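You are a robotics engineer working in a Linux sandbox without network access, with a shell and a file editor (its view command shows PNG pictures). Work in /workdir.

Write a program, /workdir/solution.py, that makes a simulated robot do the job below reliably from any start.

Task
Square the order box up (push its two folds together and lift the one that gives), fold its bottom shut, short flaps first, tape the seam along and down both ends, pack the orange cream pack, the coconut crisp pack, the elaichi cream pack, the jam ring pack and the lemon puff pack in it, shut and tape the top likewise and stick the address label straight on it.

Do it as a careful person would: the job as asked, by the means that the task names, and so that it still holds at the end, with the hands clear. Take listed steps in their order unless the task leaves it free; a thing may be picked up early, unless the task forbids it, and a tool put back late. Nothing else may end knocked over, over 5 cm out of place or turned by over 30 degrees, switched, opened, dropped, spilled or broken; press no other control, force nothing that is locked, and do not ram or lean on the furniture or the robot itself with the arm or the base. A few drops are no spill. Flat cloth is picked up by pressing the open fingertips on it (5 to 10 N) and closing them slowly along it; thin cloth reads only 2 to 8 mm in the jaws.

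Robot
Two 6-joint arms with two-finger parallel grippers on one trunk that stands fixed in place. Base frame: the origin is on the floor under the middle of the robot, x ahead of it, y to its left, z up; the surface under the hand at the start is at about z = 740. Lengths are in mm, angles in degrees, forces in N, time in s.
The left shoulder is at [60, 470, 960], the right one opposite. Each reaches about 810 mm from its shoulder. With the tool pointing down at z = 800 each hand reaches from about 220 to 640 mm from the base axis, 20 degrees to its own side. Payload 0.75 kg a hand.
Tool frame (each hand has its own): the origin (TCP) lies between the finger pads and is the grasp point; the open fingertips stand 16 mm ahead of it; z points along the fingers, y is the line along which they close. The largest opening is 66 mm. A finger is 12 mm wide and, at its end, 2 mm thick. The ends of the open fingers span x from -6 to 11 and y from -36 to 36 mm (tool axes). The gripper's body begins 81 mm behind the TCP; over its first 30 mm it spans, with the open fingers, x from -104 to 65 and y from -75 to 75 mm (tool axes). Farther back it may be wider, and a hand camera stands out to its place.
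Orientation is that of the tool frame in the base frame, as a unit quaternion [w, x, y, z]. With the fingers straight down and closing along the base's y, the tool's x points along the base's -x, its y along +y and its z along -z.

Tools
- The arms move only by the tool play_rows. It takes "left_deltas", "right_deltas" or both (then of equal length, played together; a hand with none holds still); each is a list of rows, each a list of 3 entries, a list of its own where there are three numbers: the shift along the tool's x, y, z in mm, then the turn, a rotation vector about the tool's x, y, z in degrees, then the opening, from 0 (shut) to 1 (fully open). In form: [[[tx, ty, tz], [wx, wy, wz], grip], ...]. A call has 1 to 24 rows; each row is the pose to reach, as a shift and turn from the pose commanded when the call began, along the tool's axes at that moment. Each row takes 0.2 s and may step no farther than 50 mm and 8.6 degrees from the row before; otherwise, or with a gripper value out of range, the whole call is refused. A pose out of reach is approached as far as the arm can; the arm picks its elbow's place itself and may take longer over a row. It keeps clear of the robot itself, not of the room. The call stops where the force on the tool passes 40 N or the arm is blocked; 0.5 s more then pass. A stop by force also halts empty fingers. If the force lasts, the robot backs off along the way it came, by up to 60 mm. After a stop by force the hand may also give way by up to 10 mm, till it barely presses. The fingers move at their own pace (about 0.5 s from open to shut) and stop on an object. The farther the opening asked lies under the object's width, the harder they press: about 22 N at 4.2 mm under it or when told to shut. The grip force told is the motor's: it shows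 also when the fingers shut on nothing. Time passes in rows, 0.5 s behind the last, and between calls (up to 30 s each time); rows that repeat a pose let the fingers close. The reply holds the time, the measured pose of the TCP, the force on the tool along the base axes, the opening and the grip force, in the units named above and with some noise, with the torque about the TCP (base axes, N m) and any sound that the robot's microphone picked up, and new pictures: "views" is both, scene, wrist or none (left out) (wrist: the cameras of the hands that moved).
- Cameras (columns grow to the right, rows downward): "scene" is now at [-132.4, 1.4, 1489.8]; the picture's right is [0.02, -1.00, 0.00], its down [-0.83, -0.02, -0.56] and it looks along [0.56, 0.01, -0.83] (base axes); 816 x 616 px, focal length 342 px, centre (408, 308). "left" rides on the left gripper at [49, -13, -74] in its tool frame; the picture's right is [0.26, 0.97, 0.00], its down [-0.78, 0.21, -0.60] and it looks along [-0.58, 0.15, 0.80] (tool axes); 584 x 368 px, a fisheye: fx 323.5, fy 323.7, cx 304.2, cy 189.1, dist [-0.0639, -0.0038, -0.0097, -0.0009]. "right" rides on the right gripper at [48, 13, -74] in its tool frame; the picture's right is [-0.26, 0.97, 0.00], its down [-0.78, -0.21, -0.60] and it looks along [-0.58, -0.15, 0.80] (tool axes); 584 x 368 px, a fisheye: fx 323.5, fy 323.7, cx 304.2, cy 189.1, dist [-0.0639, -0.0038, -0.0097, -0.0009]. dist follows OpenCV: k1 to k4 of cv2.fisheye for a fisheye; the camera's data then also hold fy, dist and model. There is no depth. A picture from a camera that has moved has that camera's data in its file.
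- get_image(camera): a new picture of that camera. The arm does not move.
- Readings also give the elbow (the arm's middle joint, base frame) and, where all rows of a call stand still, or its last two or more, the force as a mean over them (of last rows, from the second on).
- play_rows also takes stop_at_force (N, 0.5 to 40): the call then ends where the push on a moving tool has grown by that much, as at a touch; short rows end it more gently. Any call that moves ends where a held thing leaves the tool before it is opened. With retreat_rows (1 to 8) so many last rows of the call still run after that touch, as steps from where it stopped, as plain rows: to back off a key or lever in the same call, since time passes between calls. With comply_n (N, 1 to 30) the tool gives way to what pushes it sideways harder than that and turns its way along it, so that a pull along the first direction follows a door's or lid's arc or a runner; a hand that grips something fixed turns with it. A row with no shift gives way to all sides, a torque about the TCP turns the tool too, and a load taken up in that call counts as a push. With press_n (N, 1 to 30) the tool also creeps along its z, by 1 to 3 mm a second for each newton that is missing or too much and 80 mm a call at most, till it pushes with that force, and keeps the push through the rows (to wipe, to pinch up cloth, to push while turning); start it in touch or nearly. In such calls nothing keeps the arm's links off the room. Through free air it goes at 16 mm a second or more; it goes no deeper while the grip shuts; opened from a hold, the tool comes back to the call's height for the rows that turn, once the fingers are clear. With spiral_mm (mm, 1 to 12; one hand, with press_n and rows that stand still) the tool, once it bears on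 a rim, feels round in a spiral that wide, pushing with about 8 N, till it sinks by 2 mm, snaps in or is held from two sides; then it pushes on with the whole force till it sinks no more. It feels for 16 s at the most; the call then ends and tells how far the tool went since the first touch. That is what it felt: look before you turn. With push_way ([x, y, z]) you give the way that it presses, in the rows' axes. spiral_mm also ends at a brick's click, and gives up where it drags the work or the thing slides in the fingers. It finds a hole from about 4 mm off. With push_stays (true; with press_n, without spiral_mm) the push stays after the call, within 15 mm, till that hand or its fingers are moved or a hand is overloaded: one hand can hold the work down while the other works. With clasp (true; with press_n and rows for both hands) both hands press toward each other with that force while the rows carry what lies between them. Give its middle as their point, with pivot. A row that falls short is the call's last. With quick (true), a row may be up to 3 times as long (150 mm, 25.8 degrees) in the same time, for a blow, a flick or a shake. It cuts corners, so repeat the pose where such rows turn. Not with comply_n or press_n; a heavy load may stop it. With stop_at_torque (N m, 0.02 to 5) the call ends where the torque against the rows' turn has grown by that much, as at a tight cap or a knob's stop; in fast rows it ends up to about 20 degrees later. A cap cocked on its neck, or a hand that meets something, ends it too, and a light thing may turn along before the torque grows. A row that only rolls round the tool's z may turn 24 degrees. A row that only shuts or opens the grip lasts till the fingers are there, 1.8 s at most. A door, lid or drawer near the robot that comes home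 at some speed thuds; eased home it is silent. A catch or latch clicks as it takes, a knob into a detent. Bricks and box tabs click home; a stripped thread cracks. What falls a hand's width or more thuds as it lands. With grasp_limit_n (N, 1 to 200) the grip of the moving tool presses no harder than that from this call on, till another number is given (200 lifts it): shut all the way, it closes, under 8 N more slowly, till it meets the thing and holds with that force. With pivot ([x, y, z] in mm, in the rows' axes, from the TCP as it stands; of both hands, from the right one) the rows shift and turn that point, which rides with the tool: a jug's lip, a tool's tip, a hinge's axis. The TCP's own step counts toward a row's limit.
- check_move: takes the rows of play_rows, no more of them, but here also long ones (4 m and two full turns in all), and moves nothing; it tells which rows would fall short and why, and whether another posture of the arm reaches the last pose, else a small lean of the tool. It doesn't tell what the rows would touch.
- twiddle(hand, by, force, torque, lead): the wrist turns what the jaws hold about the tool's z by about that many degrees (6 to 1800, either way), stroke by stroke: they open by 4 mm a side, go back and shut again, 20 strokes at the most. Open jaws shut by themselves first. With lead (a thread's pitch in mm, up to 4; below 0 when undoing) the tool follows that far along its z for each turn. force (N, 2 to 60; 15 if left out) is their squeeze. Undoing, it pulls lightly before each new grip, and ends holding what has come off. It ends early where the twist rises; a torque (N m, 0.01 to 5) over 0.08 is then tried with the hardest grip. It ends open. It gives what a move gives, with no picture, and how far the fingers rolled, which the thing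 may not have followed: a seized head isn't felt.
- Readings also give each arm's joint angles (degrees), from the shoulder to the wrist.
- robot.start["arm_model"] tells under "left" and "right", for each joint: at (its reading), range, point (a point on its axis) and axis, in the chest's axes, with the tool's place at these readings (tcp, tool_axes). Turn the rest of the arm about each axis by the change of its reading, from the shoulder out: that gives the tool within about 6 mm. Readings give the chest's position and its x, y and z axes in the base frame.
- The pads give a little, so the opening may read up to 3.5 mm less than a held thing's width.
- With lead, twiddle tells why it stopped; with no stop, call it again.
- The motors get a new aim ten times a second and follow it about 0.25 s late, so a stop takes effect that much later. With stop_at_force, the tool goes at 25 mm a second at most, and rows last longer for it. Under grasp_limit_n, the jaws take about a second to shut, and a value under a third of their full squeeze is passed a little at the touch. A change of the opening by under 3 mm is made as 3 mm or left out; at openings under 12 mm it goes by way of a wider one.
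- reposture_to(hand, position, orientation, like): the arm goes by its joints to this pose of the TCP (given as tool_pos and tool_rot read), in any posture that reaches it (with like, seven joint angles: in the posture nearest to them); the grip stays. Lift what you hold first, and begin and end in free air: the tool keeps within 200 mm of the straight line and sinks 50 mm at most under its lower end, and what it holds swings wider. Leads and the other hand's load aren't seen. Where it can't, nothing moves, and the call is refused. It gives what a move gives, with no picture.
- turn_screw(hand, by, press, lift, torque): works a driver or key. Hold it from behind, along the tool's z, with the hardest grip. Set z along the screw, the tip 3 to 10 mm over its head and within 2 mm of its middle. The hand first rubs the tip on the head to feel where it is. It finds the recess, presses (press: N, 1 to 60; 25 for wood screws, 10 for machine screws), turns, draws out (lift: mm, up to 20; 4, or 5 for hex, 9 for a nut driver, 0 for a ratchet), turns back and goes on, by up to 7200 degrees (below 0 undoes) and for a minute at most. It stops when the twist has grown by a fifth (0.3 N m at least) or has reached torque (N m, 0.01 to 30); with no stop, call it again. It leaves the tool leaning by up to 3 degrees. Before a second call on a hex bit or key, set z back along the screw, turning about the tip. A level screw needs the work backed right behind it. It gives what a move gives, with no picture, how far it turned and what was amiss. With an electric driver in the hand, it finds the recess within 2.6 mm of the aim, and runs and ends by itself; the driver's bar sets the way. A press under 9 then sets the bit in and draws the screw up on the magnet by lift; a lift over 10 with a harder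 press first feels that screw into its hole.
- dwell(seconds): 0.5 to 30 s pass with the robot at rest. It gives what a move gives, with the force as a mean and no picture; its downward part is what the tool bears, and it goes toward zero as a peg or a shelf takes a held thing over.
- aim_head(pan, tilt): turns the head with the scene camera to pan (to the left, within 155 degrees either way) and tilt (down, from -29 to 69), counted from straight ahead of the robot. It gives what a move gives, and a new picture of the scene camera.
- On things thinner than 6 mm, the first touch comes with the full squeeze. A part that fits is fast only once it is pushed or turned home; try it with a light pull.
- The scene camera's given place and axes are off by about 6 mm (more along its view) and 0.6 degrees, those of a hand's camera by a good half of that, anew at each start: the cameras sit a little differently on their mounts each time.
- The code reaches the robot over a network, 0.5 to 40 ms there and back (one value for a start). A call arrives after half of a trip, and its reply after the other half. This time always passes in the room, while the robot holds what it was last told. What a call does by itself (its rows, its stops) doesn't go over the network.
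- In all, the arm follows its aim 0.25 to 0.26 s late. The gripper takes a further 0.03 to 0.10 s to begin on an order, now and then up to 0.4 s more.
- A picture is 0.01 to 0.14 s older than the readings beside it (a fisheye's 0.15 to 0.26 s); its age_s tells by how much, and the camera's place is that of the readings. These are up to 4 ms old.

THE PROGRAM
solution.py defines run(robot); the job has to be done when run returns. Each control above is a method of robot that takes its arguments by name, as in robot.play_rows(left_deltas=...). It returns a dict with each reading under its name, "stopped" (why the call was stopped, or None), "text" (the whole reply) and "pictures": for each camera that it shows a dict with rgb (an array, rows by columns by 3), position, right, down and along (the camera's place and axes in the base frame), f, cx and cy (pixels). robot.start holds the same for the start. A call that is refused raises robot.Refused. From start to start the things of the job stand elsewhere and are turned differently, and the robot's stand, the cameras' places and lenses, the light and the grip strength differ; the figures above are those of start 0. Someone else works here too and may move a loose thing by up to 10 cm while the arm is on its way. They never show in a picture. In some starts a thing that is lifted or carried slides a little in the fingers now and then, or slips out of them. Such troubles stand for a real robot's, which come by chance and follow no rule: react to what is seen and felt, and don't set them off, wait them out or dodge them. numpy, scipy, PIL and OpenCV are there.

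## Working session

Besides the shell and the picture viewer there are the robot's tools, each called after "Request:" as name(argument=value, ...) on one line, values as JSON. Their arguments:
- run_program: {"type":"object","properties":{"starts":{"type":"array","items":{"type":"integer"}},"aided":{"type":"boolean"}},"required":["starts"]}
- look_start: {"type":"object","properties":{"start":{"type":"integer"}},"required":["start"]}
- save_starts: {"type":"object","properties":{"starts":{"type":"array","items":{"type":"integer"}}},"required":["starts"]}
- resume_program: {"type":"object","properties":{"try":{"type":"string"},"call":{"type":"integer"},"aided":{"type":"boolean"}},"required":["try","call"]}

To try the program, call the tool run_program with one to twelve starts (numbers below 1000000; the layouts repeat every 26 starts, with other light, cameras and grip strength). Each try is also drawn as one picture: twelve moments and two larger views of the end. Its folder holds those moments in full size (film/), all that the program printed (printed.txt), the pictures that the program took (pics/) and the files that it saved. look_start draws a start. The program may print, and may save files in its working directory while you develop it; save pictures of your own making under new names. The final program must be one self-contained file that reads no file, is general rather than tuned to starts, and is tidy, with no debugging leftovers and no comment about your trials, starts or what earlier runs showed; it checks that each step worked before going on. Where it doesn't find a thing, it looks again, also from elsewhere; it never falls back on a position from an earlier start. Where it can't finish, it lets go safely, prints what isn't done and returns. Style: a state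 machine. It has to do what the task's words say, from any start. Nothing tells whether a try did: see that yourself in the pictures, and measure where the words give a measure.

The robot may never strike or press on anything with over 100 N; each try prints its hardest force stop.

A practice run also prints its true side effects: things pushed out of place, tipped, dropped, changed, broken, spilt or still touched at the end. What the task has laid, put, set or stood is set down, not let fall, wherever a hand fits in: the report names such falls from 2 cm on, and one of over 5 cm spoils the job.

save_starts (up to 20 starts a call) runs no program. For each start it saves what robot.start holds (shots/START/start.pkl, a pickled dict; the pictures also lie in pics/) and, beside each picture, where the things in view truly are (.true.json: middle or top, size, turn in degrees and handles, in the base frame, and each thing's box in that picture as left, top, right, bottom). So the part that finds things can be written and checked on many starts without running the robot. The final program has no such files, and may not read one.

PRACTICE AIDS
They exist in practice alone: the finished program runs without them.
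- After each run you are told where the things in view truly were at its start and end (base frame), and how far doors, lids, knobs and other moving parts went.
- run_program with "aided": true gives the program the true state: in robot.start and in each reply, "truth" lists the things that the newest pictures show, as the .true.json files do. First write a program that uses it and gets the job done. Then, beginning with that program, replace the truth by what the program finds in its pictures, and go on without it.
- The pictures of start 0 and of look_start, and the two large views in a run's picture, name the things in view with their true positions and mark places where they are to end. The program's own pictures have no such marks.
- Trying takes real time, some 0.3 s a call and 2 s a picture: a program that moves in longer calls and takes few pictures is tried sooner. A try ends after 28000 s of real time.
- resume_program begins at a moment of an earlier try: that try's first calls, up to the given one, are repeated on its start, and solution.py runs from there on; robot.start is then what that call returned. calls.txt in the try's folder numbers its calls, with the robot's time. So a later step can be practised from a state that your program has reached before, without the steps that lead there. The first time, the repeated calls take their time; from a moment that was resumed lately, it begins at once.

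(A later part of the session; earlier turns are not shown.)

```bash
cd /workdir && ls && wc -l src/*.py
```

```text
__pycache__
build.sh
c.sh
cams.py
dev.py
dry.py
dry2.py
drystub.py
ed.py
gunfit.py
gunlog.py
inhand.py
last
last.sh
lib.py
mk.sh
o.sh
pics
recal.py
runs
sfm.py
shots
show.sh
solution.py
src
src_087
src_095
src_096
start0
steps.py
tap.py
tap_old.py
tmp
tools_m.py
   163 src/a_geom.py
   250 src/b_arms.py
   138 src/c_calib.py
   162 src/d_paths.py
   197 src/e_box.py
   246 src/f_things.py
   196 src/g_poses.py
   998 src/h_job.py
  2350 total
```

```bash
cd /workdir && sed -n 1,420p src/h_job.py
```

```text
# ------------------------------------------------------------------ the job

# Where the box is worked on (x, y, yaw), and where the gun waits meanwhile.
FLAT_SITE, ROLL_SITE, PACK_SITE, LABEL_SITE = (405, -45, 90), (388, -30, 90), (383, 40, 90), (395, 75, 90)
FOLD_SITES, TAPE_SITE = {'bottom': (376, -111, 136), 'top': (378, -111, 139)}, (382, -113, 141)
GUN_PARK, GUN_REFUGE = Place(vec(585, -470, GUN_LEVEL), 25.0), Place(vec(445, -470, GUN_LEVEL), 20.0)
# For each pack: where along the box it goes down, where it is laid, and the level that it lies on.
PACK_SLOTS = ((-50, -50, 8), (12, -48, 8), (14, 14, 4), (-49, -49, 52), (12, 12, 48))
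TRIES = 8


class Job:
    """The state machine. Each state looks at how things are, does its step, checks it and names the next state."""

    def __init__(self, robot):
        self.body = Body(robot)
        self.left, self.right = self.body.arms
        self.box = Box(440, 130, 90, LYING, shear=2)
        self.edges = self.label = self.gun = self.gun_home = self.gun_seat = None
        self.packs, self.bare = {}, []
        self.gun_hangs, self.gun_misses = False, 0
        self.tries, self.attempt = Counter(), 0
        self.to_do = ['square the box up', 'shut and tape its bottom', *(f'pack the {name}' for name in PACKS),
                      'shut and tape its top', 'stick the label on straight', 'put the tape gun back']

    def run(self, state=None):
        state = state or self.survey
        while state:
            self.attempt = self.tries[state.__name__, len(self.to_do)]
            self.tries[state.__name__, len(self.to_do)] += 1
            if self.attempt >= TRIES:
                self.give_up()
                break
            try:
                state = state()
            except Trouble as trouble:
                print(f'{state.__name__}: {trouble}')
                self.withdraw()
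        print('Not done: ' + ', '.join(self.to_do) if self.to_do else 'The box is packed, taped and labelled.')

    def done(self, step):
        if step in self.to_do:
            self.to_do.remove(step)

    def withdraw(self):
        """Takes the hands up and away; one that holds the flaps down stays."""
        for arm in self.body.arms:
            if arm.holds != 'flaps':
                with suppress(Trouble):
                    if arm.holds is None:
                        self.body.grip(arm, min(1, max(arm.grip, (arm.opening + 14) / 66)))
                    p, R = arm.goal
                    if clearance(self.body, arm, arm.goal_q) < 30:
                        self.body.lift_off(arm, Z * 10 - R[:, 2] * 15, Z * max(40, 990 - p[2]) - R[:, 2] * 25)
                if arm.holds not in ('gun', 'handle'):
                    with suppress(Trouble):
                        self.rest(arm)

    def rest(self, *arms):
        for arm in arms or self.body.arms:
            travel(self.body, arm, REST[arm.name])

    def give_up(self):
        with suppress(Trouble):
            if self.left.holds == 'flaps':
                self.left.hold(None)
            self.withdraw()
            self.put_gun_aside()
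            self.rest()

    # ---- looking

    def seek(self, what, finder):
        """Finds a thing with the head's camera or, failing that, with the cameras of free hands."""
        found = finder(self.body.look())
        free = [arm for arm in self.body.arms if arm.holds is None and not arm.push.any()]
        if found is None and free:
            self.rest(*free)
            found = finder(self.body.look())
        for arm in free:
            for q in SURVEY[arm.name][:4]:
                if found is not None:
                    break
                if clearance(self.body, arm, vec(*q)) > 30:
                    travel(self.body, arm, vec(*q))
                    found = finder(self.body.look(arm))
                    self.rest(arm)
        if found is None:
            raise Trouble(f'{what} is not to be seen')
        return found

    def expect(self, box):
        self.box, self.body.blocks['box'] = box, box.block

    def see_box(self, *others):
        """Finds the box, in the shape that it should have or in one of these others."""
        def finder(view):
            self.edges = EdgeMap(view)
            for swing in (33, 90)[:1 if self.box.roll == LYING else 2]:
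                box = max((self.edges.search(box, 136, swing) for box in (self.box, *others)), key=self.edges.rate)
                if box.is_at(self.box.site, 25, 10):
                    break
            return box if self.edges.clarity(box) > (0.075 if box.is_at(self.box.site, 15, 4) else 0.115) else None

        self.expect(self.seek('the box', finder))
        return self.box

    def see_gun(self):
        self.gun = self.seek('the tape gun', find_gun)
        self.body.blocks['gun'] = Block(self.gun.p, GUN_SIZE, self.gun.axes)

    def see_pack(self, name):
        """Finds a pack on the tray or the table or, if it has slipped out of the hand, in the box."""
        def finder(view):
            keep_off = [block for key, block in self.body.blocks.items() if key not in PACKS]
            return find_pack(view, name, (210, -300), (800, 620), PACK_LEVEL, keep_off)

        pack = finder(self.body.look())
        if pack is None and self.box.roll == UPRIGHT and self.attempt:
            view, centre = peek(self.body, self.left, self.box.centre, -Z, 330), self.box.centre
            pack = find_pack(view, name, centre - 160, centre + 160, PACK_LEVEL + 25)
            pack = pack if pack and self.box.block.distance(pack.p) < 0 else None
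        self.packs[name] = pack = pack or self.seek(f'the {name}', finder)
        self.body.blocks[name] = Block(pack.p, (140, 50, 50), pack.axes)
        return pack

    def see_pack_closely(self, name, pack):
        """Finds a pack at whatever height it lies, from two pictures taken across it."""
        under = self.box.centre if self.box.block.distance(pack.p) < 0 else pack.p + 80 * unit(self.left.shoulder - pack.p)
        way = (pack.p - under) * (1, 1, 0) - Z * 330
        views = [peek(self.body, self.left, pack.p, way + pack.axes[:, 1] * side, 330) for side in (-65, 65)]
        found = [find_pack(view, name, pack.p - 160, pack.p + 160, pack.p[2]) for view in views]
        if None in found:
            raise Trouble(f'the {name} is not to be seen from above')
        eyes = np.array([view.p for view in views])
        x, y, z = triangulate(eyes, np.array([unit(seen.p - eye) for seen, eye in zip(found, eyes)]))
        return Place(vec(x, y, PACK_LEVEL if z < PACK_LEVEL + 30 else z - 14), found[1].yaw)    # its lit top shows best

    def confirm(self, what, arm, shape, place, mm):
        """Makes sure that a thing still lies under the hand that is about to take it."""
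        seen, share = fit_place(self.body.look(arm), shape, place, 0.2)
        if share < 0.15 or np.any(np.abs((seen.p - place.p) @ place.axes) > (20, mm, 1)):
            raise Trouble(f'{what} has been moved')
        return seen

    def approach(self, routes):
        """Brings hands to the starts of their routes and makes sure that the box is still where it was."""
        for arm, route in routes.items():
            if route[0][2] is not None and abs(route[0][2] - arm.grip) > 0.01:
                self.body.grip(arm, route[0][2], wait=1)
            reach(self.body, arm, route)
        edges = EdgeMap(self.body.look())
        found = edges.search(self.box, 112, 18)
        if not found.is_at(self.box.site, 7, 3) and edges.rate(found) > edges.rate(self.box) + 25:
            self.expect(found)
            raise Trouble('the box has been moved')

    def approach_both(self, *pairs):
        self.approach(dict(zip(self.body.arms, zip(*pairs))))

    # ---- moving the box

    def place_box(self, site, mm, degrees):
        """Brings the box to a site in the way that suits its shape."""
        for _ in range(4):
            box = self.box
            if box.is_at(site, mm, degrees):
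                return
            move = self.drag_box if box.roll == LYING else self.carry_box if max(box.flaps) < 45 else self.slide_box
            move(box, site)
            self.expect(box.at(site))
            self.see_shear() if box.roll == LYING else self.see_box()
        if not self.box.is_at(site, 2 * mm, 2 * degrees):
            raise Trouble('the box does not go to its site')

    def carry_box(self, box, site):
        body, there = self.body, box.at(site)
        way = [on_flap_tops(box.at(site, part), 0, 12) for part in np.linspace(0, 1, 8)]
        self.approach_both(on_flap_tops(box, 0.6, 50), on_flap_tops(box, 0.6), *way)
        body.both(on_flap_tops(box, 0.6, 15), on_flap_tops(box, 0.6), step=15)
        body.both(on_flap_tops(box, 0), wait=4)
        if min(arm.opening for arm in body.arms) < 0.5:
            raise Trouble('a hand has missed its flap')
        packed = len(PACKS) - len(self.packs)
        self.left.hold(None, 1 + 0.5 * packed)
        self.right.hold(None, 1 + 0.7 * packed)
        try:
            body.both(*way, step=15, spin=4)
            body.both(on_flap_tops(there, 0), step=6)
        finally:
            for arm in body.arms:
                arm.hold(None)
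        body.both(on_flap_tops(there, 0), wait=1)
        body.both(on_flap_tops(there, 0.6), wait=3)
        body.both(on_flap_tops(there, 0.6, 15), on_flap_tops(there, 0.6, 55))

    def drag_box(self, box, site):
        there, shears = box.at(site), np.linspace(box.shear, 2, int(box.shear / 10) + 1)
        way = [on_flat(box.at(site, part), 2, 8) for part in np.linspace(0, 1, 8)]
        down, up = [on_flat(box, shear) for shear in shears], [on_flat(there, shear) for shear in shears[::-1]]
        self.approach_both(on_flat(box, box.shear, 0, 40), *down, *way, *up)
        self.body.both(*down, way[0], step=10, wait=1)
        drags = [3 * unit(end[0] - start[0] + 1e-3) for start, end in zip(way[0], way[-1])]
        self.body.both(*[[(p, R, grip, push + drag) for (p, R, grip, push), drag in zip(pair, drags)] for pair in way],
                       way[-1], *up, on_flat(there, box.shear, 0, 60), step=12, spin=3)

    def slide_box(self, box, site):
        there = box.at(site)
        way = [on_corners(box.at(site, part), 6) for part in np.linspace(0, 1, 8)]
        self.approach_both(on_corners(box, 0, 16, 55), on_corners(box, 0, 16), *way)
        self.body.both(on_corners(box, 0, 16), on_corners(box), way[0], step=10, wait=1)
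        self.body.both(*way, step=12, spin=3)
        self.body.both(on_corners(there), on_corners(there, 0, 12), on_corners(there, 0, 12, 55), step=12)

    def roll_box(self, roll, site):
        """Clasps the box by its ends, turns it about its length and sets it down at a site."""
        body, box = self.body, self.box
        there = replace(box.at(site), roll=roll)
        start, end = (each.centre + each.axes[:, 2] * 14 * (box.bottom == SHUT) for each in (box, there))
        first = 180 if box.roll == LYING else 0
        last, over = first + roll - box.roll, np.append((start + end)[:2] / 2, 930)
        dips = [15 * cosd(angle) ** 2 for angle in (first, last)]

        def hands(x, y, z, *more):
            return on_ends(vec(x, y, z), *more)

        keys = [(*start, box.yaw, first, dips[0], 10), (*start[:2], 925, box.yaw, first, 3, 10),
                (*over, (box.yaw + there.yaw) / 2, (first + last) / 2, 0, 10), (*end[:2], 920, there.yaw, last, 0, 10),
                (*(end + Z * 30), there.yaw, last, dips[1] * 0.7, 10), (*(end - Z * 3), there.yaw, last, dips[1] * 0.8, 10)]
        beside, after = hands(*keys[0][:6], 0, 30), hands(*keys[-1][:6], 0, 25)
        way = sweep(hands, keys, 8)
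        self.approach_both([raised(pose, Z * 60) for pose in beside], beside, *way)
        body.both(beside)
        body.both(hands(*keys[0][:6], 0, 3), hands(*keys[0]), step=10, wait=2)
        body.both(*way, step=15)
        self.expect(there)
        body.both(hands(*keys[-1][:6]), after, step=10)
        body.both([raised(pose, Z * 100 - pose[1][:, 2] * 15) for pose in after])

    # ---- the gun

    def take_gun(self):
        body, arm = self.body, self.right
        self.put_gun_aside()
        for _ in range(5):
            gun = find_gun(body.look())
            if gun and self.gun_misses < 2 and self.gun_grasp(gun) is not None:
                break
            self.fetch_gun()
        else:
            raise Trouble('the tape gun does not come to lie well')
        self.gun, body.blocks['gun'] = gun, Block(gun.p, GUN_SIZE, gun.axes)
        self.gun_misses += 1
        body.grip(arm, 0.75, wait=1)
        p, R = on_handle(gun)
        travel(body, arm, arm.solve(p + Z * 90, R, self.gun_grasp(gun)))
        body.glide(arm, arm.solve(p + Z * 48, R), 1)
        seen = self.confirm('the tape gun', arm, GUN_SHAPE, gun, 12)
        p = p + R[:, 1] * ((seen.p - gun.p) @ R[:, 1])
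        for height in (24, 6, 3, 0.5, -2):              # as deep as the table and the gun's base plate allow
            body.glide(arm, arm.solve(p + Z * height, R), 1)
            if arm.force[2] > 7:
                for back in (10, 4):
                    body.glide(arm, arm.solve(p + Z * (height + back), R), 1)
                break
        body.grip(arm, 0, wait=4)
        if not 15 < arm.opening < 28:
            body.grip(arm, 0.75)
            raise Trouble('the handle of the tape gun is not in the jaws')
        del body.blocks['gun']
        self.gun_misses = 0
        self.hold_gun(GUN_SEAT)
        body.glide(arm, arm.solve(p + Z * 60, R), 2)
        if arm.opening < 12:
            raise Trouble('the tape gun has slipped out')

    def gun_grasp(self, gun):
        """Joint angles for the working grasp of the gun, or None where the hand has no room for it."""
        arm, (p, R) = self.right, on_handle(gun)
        q = max(postures(arm.shoulder, p, R), key=joint_room, default=None)
        if q is None or joint_room(q) < 4 or abs(wrap(gun.yaw - GUN_REFUGE.yaw)) > 90 or not postures(arm.shoulder, p + Z * 90, R):
            return None
        points, radii = outline(arm, q)
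        return q if min((self.body.blocks[key].distance(points) - radii).min() for key in ('box', 'feeder')) > 0 else None

    def fetch_gun(self):
        """Takes a fallen gun one step further: tips it off its edge, drags it into the open, or turns it roll up."""
        body, arm = self.body, self.right
        finder = partial(find_roll, others=(self.box.panels, body.blocks['leaflet'].corners))
        spot, first = self.seek('the tape gun', finder)
        body.blocks['gun'] = Block(spot, (300, 300, 200))
        body.grip(arm, 0.92, wait=1)
        spot, view = finder(peek(body, arm, spot, -Z, 380)) or (spot, first)
        p, R = fit_fallen_gun([view, first], spot)
        body.blocks['gun'] = Block(p + R @ ROLL, (100, 100, 54), R)
        if not (self.topple_gun if abs(R[2, 1]) > 0.85 else self.move_gun)(p, R):
            self.pull_gun(p + R @ ROLL + Z * (27 * abs(R[2, 2]) + 55 * np.hypot(*R[2, :2])))
        body.grip(arm, 0.92)
        p, R = arm.goal
        with suppress(Trouble):
            body.glide(arm, arm.solve(p - R[:, 2] * 70, R), 3)
        self.gun_misses = 0
        self.rest(arm)

    def come_to_gun(self, p, R, spots, cost):
        """Brings the hand to the cheapest hold on one of these spots of a fallen gun; None if there is room for none."""
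        body, arm, options = self.body, self.right, []
        for spot in spots:
            for side, slant, tilt in lattice((1, -1), range(-48, 49, 12), range(-45, 46, 15)):
                hold = Pinch(spot, heading(R[:, 0]), side, slant, tilt)
                options += [(cost(hold, q) + abs(tilt) + abs(slant) / 3 + abs(q[3]) / 8 + abs(q[5]) / 20 + max(0, 50 - q[2]), hold, q)
                            for q in postures(arm.shoulder, *hold.at(p + R @ spot + Z * abs(tilt) / 5)) if joint_room(q) > 8]
        for _, hold, q in sorted(options, key=lambda option: option[0]):
            grasp, tool = chain(arm.shoulder, q)[:2]
            if clearance(body, arm, q) > 0 and postures(arm.shoulder, grasp - tool[:, 2] * 75, tool):
                body.blocks['gun'] = Block(p, GUN_SIZE, R)
                travel(body, arm, arm.solve(grasp - tool[:, 2] * 75, tool, q))
                body.glide(arm, q, 4)
                return hold
        return None

    def pull_gun(self, top):
        """Presses the fingertips on top of the roll, where nothing else of the gun is in reach, and slides it nearer."""
        body, arm, sink = self.body, self.right, -12.0
        start = top - unit((top - arm.shoulder) * (1, 1, 0)) * 20
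        spots = np.linspace(start, np.append(GUN_REFUGE.p[:2], start[2]), 7)
        body.grip(arm, 0.3, wait=1)
        reach(body, arm, [on_roll(arm, spot) for spot in (start + Z * 60, *spots)])
        for spot in (*[start] * 5, *spots):
            body.go(arm, on_roll(arm, spot - Z * sink, 9), step=10, wait=1)
            sink = np.clip(sink - np.clip(arm.lag[2], -5, 5), -15, 15)
        body.lift_off(arm, Z * 30)

    def topple_gun(self, p, R):
        """Pushes a gun that stands on its edge over, away from what is near it and roll up if there is the choice."""
        def cost(hold, q):
            landing = (p + R @ ROLL - R[:, 2] * np.sign(hold.spot[2]) * 90) * (1, 1, 0) + Z * GUN_LEVEL
            room = min(self.body.blocks[key].distance(landing) for key in ('box', 'feeder'))
            return 5 * max(0, 60 - room) - hold.spot[2] / 2 + np.linalg.norm(landing - GUN_REFUGE.p) / 2

        arm = self.right
        self.body.grip(arm, 0, wait=1)
        hold = self.come_to_gun(p, R, [ROLL + R[2] * 42 + Z * side for side in (55, -55)], cost)
        if hold:
            self.carry_pinched(hold, hold, arm.goal[0] + arm.goal[1] @ PINCH - R[:, 2] * hold.spot[2] * 1.3, 3)
        return hold

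    def move_gun(self, p, R):
        """Pinches the handle and takes the gun to the refuge, through the air if it has to be turned."""
        def lifts(hold, q):
            turned = R[2, 2] < 0 or abs(wrap(hold.yaw - GUN_REFUGE.yaw)) > 90
            return turned and hold.spot[0] < -90 and abs(hold.tilt) < 20 and arm.torque(q)[1] < MOST_TORQUE - 2.3

        body, arm = self.body, self.right
        hold = self.come_to_gun(p, R, PINCH_SPOTS, lambda hold, q: hold.spot[0] / 5 - 60 * lifts(hold, q))
        if hold is None:
            return None
        lifting = lifts(hold, arm.goal_q)
        body.grip(arm, 0, wait=4)
        if arm.opening < 12:
            body.grip(arm, 0.92)
            raise Trouble('the tape gun is not in the jaws')
        arm.hold('handle', 4.5 if lifting else 1.5, PINCH, PINCH)
        try:
            self.rehang_gun(hold, np.sign(R[2, 2])) if lifting else self.drag_gun(hold)
        finally:
            arm.hold(None)
        body.blocks['gun'] = Block(GUN_REFUGE.p, GUN_SIZE, GUN_REFUGE.axes)
        return hold

    def carry_pinched(self, start, end, point, legs):
        """Takes the hand from one hold to another along a straight line to a point."""
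        arm = self.right
        origin = arm.goal[0] + arm.goal[1] @ PINCH
        for part in np.linspace(0, 1, legs + 1)[1:]:
            self.body.swing(arm, arm.solve(*start.towards(end, part).at(origin + (point - origin) * part)))

    def drag_gun(self, hold):
        """Slides the gun to the refuge, end for end if that is the shorter turn."""
        yaw = hold.yaw + wrap(GUN_REFUGE.yaw - hold.yaw, 180)
        ahead = turn(Z * yaw)[:, 0]
        end = replace(hold, yaw=yaw, slant=12 * (np.sign(ahead[0]) + hold.side), tilt=0)
        self.carry_pinched(hold, hold, self.right.goal[0] + self.right.goal[1] @ PINCH + Z * 12, 1)
        self.carry_pinched(hold, end, GUN_REFUGE.p + ahead * hold.spot[0] + Z * 20, 8)
        self.carry_pinched(end, end, GUN_REFUGE.p + ahead * hold.spot[0] + Z * 4, 1)

    def rehang_gun(self, hold, face):
        """Lifts the gun by its handle till it hangs, swings its far end outwards and lets that trail till it lies roll up."""
        body, arm, length = self.body, self.right, 153 - hold.spot[0]
        over, upright = GUN_REFUGE.p + Z * (length + 15), replace(hold, tilt=0)
        grasp = arm.goal[0] + arm.goal[1] @ PINCH
        tops = [np.append((grasp + (over - grasp) * part)[:2], over[2]) for part in np.linspace(0, 1, 11)]
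        top = next((top for top in tops if np.linalg.norm(top - (HAND + 9) * upright.at(top)[1][:, 2] - arm.shoulder) < 560), over)
        self.carry_pinched(hold, upright, top, 6)
        end = replace(upright, yaw=GUN_REFUGE.yaw, side=hold.side * face, slant=-20)
        for pose, legs in ((replace(upright, slant=0), 3), (end, 4)):
            body.glide(arm, arm.solve(*pose.at(over), vec(0, 0, 90, 0, 90, 0)), legs)
        rest = GUN_REFUGE.p + GUN_REFUGE.axes @ hold.spot
        for angle in range(15, 91, 15):
            point = (rest + GUN_REFUGE.axes[:, 0] * (length * (1 - sind(angle)) + 50 * (1 - angle / 90))
                     + Z * (length * cosd(angle) - 26 * (1 - sind(angle)) + 25 * (angle < 30)))
            slant = np.interp(angle, (30, 75), (38, 12 + 12 * end.side))
            body.glide(arm, arm.solve(*replace(end, slant=slant).at(point)), 1 + (angle < 30))

    def hold_gun(self, seat):
        self.gun_seat, (middle, axes) = seat, gun_in_hand(*seat)
        corners = np.vstack([lattice((-153, -100, -40), (-30, -5), (-20, 20)), lattice((-20, 34, 90), (-48, 8, 62), (-29, 29)),
                             lattice((125, 153), (-62, -22), (-29, 29))])
        self.right.hold('gun', 4.5, middle + axes @ (25 * X), middle + axes @ ROLLER, middle + corners @ axes.T, -axes[:, 2])

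    def gun_pose(self, seat):
        (p, R), (middle, axes) = self.right.pose, gun_in_hand(*seat)
        return p + R @ middle, R @ axes

    def gun_sag(self, view):
        """How far the roll of the gun, just lifted, has stayed behind the hand."""
        def pose(values):
            return self.gun.p + Z * (56 - values[0]), self.gun.axes
```

```bash
cd /workdir && sed -n 420,720p src/h_job.py
```

```text
            return self.gun.p + Z * (56 - values[0]), self.gun.axes

        return Silhouette(view, GUN_SHAPE, *pose([10]), 0.5).fit(pose, vec(12))[0][0]

    def see_gun_in_hand(self):
        """Measures how the gun sits in the jaws."""
        def pose(values):
            return self.gun_pose(GUN_SEAT + (values[0], values[1], 0, values[2]))

        (slant, ahead, up), share = Silhouette(self.body.look(), HELD_GUN_SHAPE, *pose(FREE), 0.5).fit(pose, vec(4, 4, 2))
        if share < 0.1 or self.right.opening < 12 or slant > 12 or abs(up) > 16:
            raise Trouble('the tape gun has slipped')
        self.hold_gun(GUN_SEAT + (slant, ahead - np.clip(ahead, -5, 13), 0, up))

    def see_roller(self):
        """Measures the box, and how the gun has turned in the jaws, after a push."""
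        view = self.body.look()
        self.expect(EdgeMap(view).settle(self.box))
        slant, _ = find_roller(view, lambda slant, aside: self.gun_pose(self.gun_seat + (slant, aside / 6, aside, 0)))
        self.hold_gun(self.gun_seat + (slant, 0, 0, 0))

    def put_gun(self, place):
        body, arm = self.body, self.right
        if self.gun_hangs:
            self.turn_gun(hanging=False)
        p, R = on_handle(place)
        q = max(postures(arm.shoulder, p + Z * 25, R), key=joint_room, default=None)
        carry(body, arm, arm.solve(p + Z * 70, R, q))
        body.glide(arm, q, 2)
        for height in (14, 8, 5, 3):
            body.glide(arm, arm.solve(p + Z * height, R), 1)
            if arm.force[2] > 5:
                break
        arm.hold(None)
        self.gun, body.blocks['gun'] = place, Block(place.p, GUN_SIZE, place.axes)
        body.grip(arm, 0.75)
        body.glide(arm, arm.solve(p + Z * 90, R), 3)

    def put_gun_aside(self):
        if self.right.holds == 'gun':
            if self.right.opening > 12:
                self.put_gun(GUN_PARK if self.gun_hangs else self.gun)
            self.right.hold(None)
            self.gun_hangs = False
            self.rest(self.right)

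    def turn_gun(self, hanging):
        """Turns the gun roller down, or back level, without its weight twisting it sideways in the jaws."""
        arm, self.gun_hangs = self.right, True
        stations = [(vec(530, -450, 925), turn(Z * yaw) @ frame(-Z, Y)) for yaw in (GUN_PARK.yaw, self.box.yaw - 270)]
        for p, R in (stations + [self.roller(-165, 50, -15)[:2]])[::1 if hanging else -1]:
            carry(self.body, arm, arm.solve(p, R, vec(0, 0, 90, 0, 90, 0)))
        self.gun_hangs = hanging

    def roller(self, spot, height, slope, wall=0.0, down=0.0):
        """The pose that puts the gun's roller over the seam, pushing on an end wall or downwards."""
        (along, across), arm = self.box.level_axes, self.right
        point = self.box.lid + along * spot + across * 0.6 * wall + Z * (height + 2)
        for angle in slope + np.sign(20 - slope) * np.arange(0, 20, 2):
            ahead, aside = lean(along, angle), -along * cosd(angle) + Z * sind(angle)
            R = np.column_stack([ahead, aside, np.cross(ahead, aside)]) @ gun_in_hand(*self.gun_seat)[1].T
            pose = touch(point, R, arm.contact, 0, along * wall - Z * down)
            if np.linalg.norm(pose[0] - HAND * R[:, 2] - arm.shoulder) < 590:
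                break
        return pose

    def roll_tape(self, *keys):
        """Rolls the gun through these roller poses, keeping up a downward push; tells whether it got to the last."""
        arm, sink = self.right, 0.0
        for key in keys:
            p, R, grip, push = self.roller(*key)
            for _ in range(4):
                self.body.go(arm, (p - Z * sink * (push[2] < 0), R, grip, push), step=8, wait=1)
                if push[2] == 0:
                    break
                if np.hypot(*arm.lag[:2]) > 14:         # the roller has left the lid or run against something
                    self.body.lift_off(arm, arm.lag, arm.lag + Z * 50)
                    return False
                before, sink = sink, np.clip(sink - np.clip(arm.lag[2], -5, 5), -12, 15)
                if sink < before + 2:
                    break
        return True

    # ---- states

    def survey(self):
        body = self.body
        body.call('aim_head', pan=0, tilt=52)
        for arm in body.arms:
            body.swing(arm, REST[arm.name])
        views = [body.look()]
        for arm in body.arms:
            for q in SURVEY[arm.name]:
                body.swing(arm, vec(*q))
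                views.append(body.look(arm))
            body.swing(arm, REST[arm.name])
        for name, arm in (('scene', None), ('left', self.left), ('right', self.right)):
            body.gains[name] = white_balance([view for view in views if view.arm is arm])
        calibrate(body, views, self.seek('the label', find_label).p)
        self.label = self.seek('the label', find_label)
        body.blocks['feeder'] = Block(self.label.p + vec(14, 0, -37), (145, 110, 76))
        body.blocks['leaflet'] = Block(self.label.p + vec(160, 330, 45), (180, 480, 240))
        self.see_box()
        self.see_gun()
        self.gun_home = self.gun
        for name in PACKS:
            self.see_pack(name)
        return self.park_gun

    def park_gun(self):
        self.take_gun()
        self.put_gun(GUN_PARK)
        self.rest(self.right)
        self.see_gun()
        if np.linalg.norm(self.gun.p - GUN_PARK.p) > 60:
            raise Trouble('the tape gun is still in the way')
        return self.square_up

    def see_shear(self):
        box = self.see_box(*(replace(self.box, shear=shear) for shear in (2, 15, 27, 39, 51, 63, 76, 90)))
        for reach_degrees in (12, 4):
            box = self.edges.settle(self.edges.fit_shear(box, np.clip(box.shear + np.linspace(-1, 1, 9) * reach_degrees, 2, 135)))
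        self.expect(box)
        return box

    def open_box(self, box):
        """Pushes the folds together, lifts the right one till the walls stand upright, and lets the box sink half way back."""
        body, along = self.body, box.level_axes[0]
        force = 21 + min(2 * self.attempt, 6)
        keys = [(2, force), (5, force), (10, force), (20, 15), (30, 10), (40, 6), (55, 4), (70, 4), (85, 4), (100, 3)]
        keys = [key for key in keys if key[0] > box.shear - 12]
        beside, touching = (on_folds(box, keys[0][0], 0, gap) for gap in (14, 0))
        self.approach_both([raised(pose, Z * 60) for pose in beside], beside, *sweep(partial(on_folds, box), keys))
        body.both([raised(pose, Z * 10) for pose in beside], step=15)
        body.both(*[(left[:3] + (-2 * Z,), right) for left, right in (beside, touching)], step=5)
        for before, (shear, force) in zip(keys[:1] + keys, keys):
            body.both(*sweep(partial(on_folds, box), [before, (shear, force)]), step=12, wait=2 * (shear < 15))
            if (self.left.lag - self.right.lag) @ along > 20 or self.right.felt @ along < force - 10:
                break
        body.call('dwell', seconds=8)
        back = sweep(partial(on_folds, box), [(shear, 0, 0), (min(shear, 35), 0, 10)], 12)
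        body.both(*back, [raised(pose, Z * 90 + side * along * 20) for pose, side in zip(back[-1], (1, -1))], step=12)
        self.expect(replace(box, shear=45))
        self.rest()
        if self.see_shear().shear < 22:
            raise Trouble('the fold does not give')

    def set_creases(self, box):
        """Bends the half open box well past square, so that it springs back to square."""
        body, along = self.body, box.level_axes[0]

        def hands(shear, force, gap=0.0):
            return on_folds(box, shear, min(force, 3), gap / 2)[0], on_ridge(box, shear, force, gap, gap / 8)

        start, beside = box.shear, hands(box.shear, 0, 32)
        raising = sweep(hands, [(start, 2), ((start + 95) / 2, 3), (95, 6)], 6)
        bending = sweep(partial(on_ridge, box), [(95, 10), (105, 7), (115, 5), (135, 4)])
        self.approach({self.left: [raised(beside[0], Z * 60), beside[0], *(pair[0] for pair in raising)],
                       self.right: [raised(beside[1], Z * 50), beside[1], *(pair[1] for pair in raising), *bending]})
        body.both(beside, step=15)
        body.both(hands(start, 0), *raising, hands(95, 10), step=10)
        body.lift_off(self.left, along * 20 + Z * 20, along * 170 + Z * 150)
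        body.go(self.right, *bending, step=10)
        body.call('dwell', seconds=min(15 + 5 * self.attempt, 30))
        body.go(self.right, *sweep(partial(on_ridge, box), [(135, 4), (105, 5), (90, 5)], 8), step=10)
        body.go(self.right, on_ridge(box, 90), on_ridge(box, 90, 0, 20, 8), step=5)
        body.go(self.right, on_ridge(box, 90, 0, 30, 80))
        self.expect(replace(box, shear=90))
        self.rest()

    def square_up(self):
        if self.see_shear().shear < 60:
            self.place_box(FLAT_SITE, 20, 4)
        if self.box.shear < 22:
            self.open_box(self.box)
        if self.box.shear < 82:
            self.set_creases(self.box)
        if self.see_shear().shear < 82:
            raise Trouble(f'the box has sprung back to {self.box.shear:.0f} degrees')
        self.done('square the box up')
        return self.stand_bottom_up

    def stand_bottom_up(self):
        if self.see_box(replace(self.box, roll=BOTTOM_UP)).roll == LYING:
            self.roll_box(BOTTOM_UP, ROLL_SITE)
            self.rest()
            if self.see_box(replace(self.box, roll=LYING)).roll == LYING:
                raise Trouble('the box has not turned')
        self.expect(replace(self.box, shear=90))
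        return self.shut_flaps

    def shut_flaps(self):
        body = self.body
        self.see_box(*(self.box.ajar if self.attempt else ()))
        self.place_box(*((FOLD_SITES[self.box.end], 10, 3) if self.box.flaps == OPEN else (FOLD_SITES['top'], 16, 4)))
        if self.box.end == 'top' and max(self.box.flaps[::2]) < 35:
            self.pin_short_flaps(self.box)
        else:
            if min(self.box.flaps[1::2]) < 78:
                self.bend_short_flaps(self.box)
            self.start_long_flaps(self.box)
        box = self.box
        body.both(*sweep(partial(on_long_flaps, box), LONG_FOLD[2:]), step=10)
        body.call('dwell', seconds=10)
        body.go(self.left, on_long_flap(box, -1, 90, 15))
        self.left.hold('flaps')
        along, across = box.level_axes
        body.lift_off(self.right, Z * 30 + (across - along) * 10, Z * 70 + (across - along) * 40)
        self.expect(replace(box, **{box.end: SHUT}))
        self.rest(self.right)
        box = self.see_box(*box.ajar)
        ajar = self.edges.fit_flaps(box, (0, 2), range(30, 96, 3))
        if box.flaps != SHUT or (self.edges.rate(ajar) > self.edges.rate(box) + 8 and min(ajar.flaps) < 82):
            self.left.hold(None)
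            raise Trouble('the long flaps have not gone down')
        self.bare = [up_first_end, onto_seam, along_seam, down_last_end]
        return self.tape_seam

    def bend_short_flaps(self, box):
        """Bends both short flaps of the empty box well past shut, so that they stay."""
        def short(*values):
            return [on_short_flap(box, side, *values) for side in (1, -1)]

        way = sweep(short, [(0, 0, 90, 25), *SHORT_FOLD, *OVERBEND])
        self.approach_both(short(0, 0, 90, 25), *way)
        self.body.both(*way, step=10)
        self.body.call('dwell', seconds=20)
        self.body.both(*[short(*key) for key in SHORT_RETURN], step=15)
        self.expect(replace(box, bottom=(0, 88, 0, 88)))
        self.rest()
        self.see_box()
        self.expect(self.edges.settle(self.edges.fit_flaps(self.box, (1, 3), range(-12, 150, 3))))
        if min(self.box.flaps[1::2]) < 78:
            raise Trouble('a short flap has sprung back')

    def start_long_flaps(self, box):
        beside, way = on_long_flaps(box, 0, 0, 0, 17), sweep(partial(on_long_flaps, box), LONG_FOLD)
        self.approach_both([raised(pose, Z * 40) for pose in beside], beside, *way)
        self.body.both(beside)
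        self.body.both(on_long_flaps(box, 0), *way[:10], step=10)

    def pin_short_flaps(self, box):
        """The packs are under the right short flap, so the right hand keeps it down till a long flap is over it."""
        body, left, right = self.body, self.left, self.right
        along = box.level_axes[0]
        folding = [(0, 0, 90, 25), *SHORT_FOLD]
        way = sweep(lambda *values: (on_short_flap(box, 1, *values), pinning_short_flap(box, *values)), folding)
        bend = sweep(partial(on_short_flap, box, 1), [SHORT_FOLD[-1], *OVERBEND])
        self.approach({left: [on_short_flap(box, 1, *folding[0]), *(pair[0] for pair in way), *bend],
                       right: [pinning_short_flap(box, *folding[0]), *(pair[1] for pair in way)]})
        body.both(*way, step=10)
        body.go(left, *bend, step=10)
        body.go(right, pinning_short_flap(box, 90, 6, 35), pinning_short_flap(box, 94, 16, 35), step=7)
        body.call('dwell', seconds=12)
        body.go(left, *[on_short_flap(box, 1, *key) for key in SHORT_RETURN], step=15)
        self.expect(replace(box, top=(0, 88, 0, 90)))
        self.start_long_flap(left, -1, FOLD_BY_PIN)
        body.lift_off(right, Z * 25 - along * 10, Z * 110 - along * 70)
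        self.expect(EdgeMap(body.look()).search(replace(box, top=(52, 88, 0, 88)), 24, 9))     # the push may have shifted the box
        self.start_long_flap(right, 1, LONG_FOLD[:3])

    def start_long_flap(self, arm, side, keys):
        body, pose = self.body, partial(on_long_flap, self.box, side)
        beside, way = pose(*keys[0], gap=17), [pose(*keys[0]), *sweep(pose, keys)]
        body.grip(arm, beside[2], wait=1)
        reach(body, arm, [raised(beside, Z * 40), beside, *way, *sweep(pose, LONG_FOLD[2:])])
        body.go(arm, beside)
        body.go(arm, *way, step=10)

    def hold_box(self):
        """Presses the left hand on the far edge of the lid, unless it is there; tape must hold the flaps down by now."""
        body, arm, box = self.body, self.left, self.box
        if arm.holds is None:
            self.approach({arm: [beside_seam(box, gap=60), beside_seam(box)]})
        elif arm.grip > 0.5:
            body.lift_off(arm, Z * 20)
        else:
            return
        body.go(arm, beside_seam(box, gap=25))
        body.go(arm, beside_seam(box), beside_seam(box, 18), step=10)
        arm.hold('flaps')

    def release_flaps(self):
        if self.left.holds == 'flaps':
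            self.left.hold(None)
            self.body.lift_off(self.left, Z * 50)
        self.rest(self.left)

    def lay_tape(self, stretch, rips):
        """Lays a stretch if it is still bare, a second time if too little tape is heard to come off; tells if it caught."""
        for again in (0, 1):
            hover, *keys = stretch(8 + 2 * again)
            self.roll_tape(hover)
            if stretch is up_first_end:
                self.see_gun_in_hand()
            elif stretch is not down_last_end:
                self.see_roller()
            if stretch not in self.bare:
                return True
            if stretch is onto_seam:                    # the push on the first end has twisted the roller back
                keys = [(spot + 11 * (up_first_end in self.bare) + 8 * again, *more) for spot, *more in keys]
```

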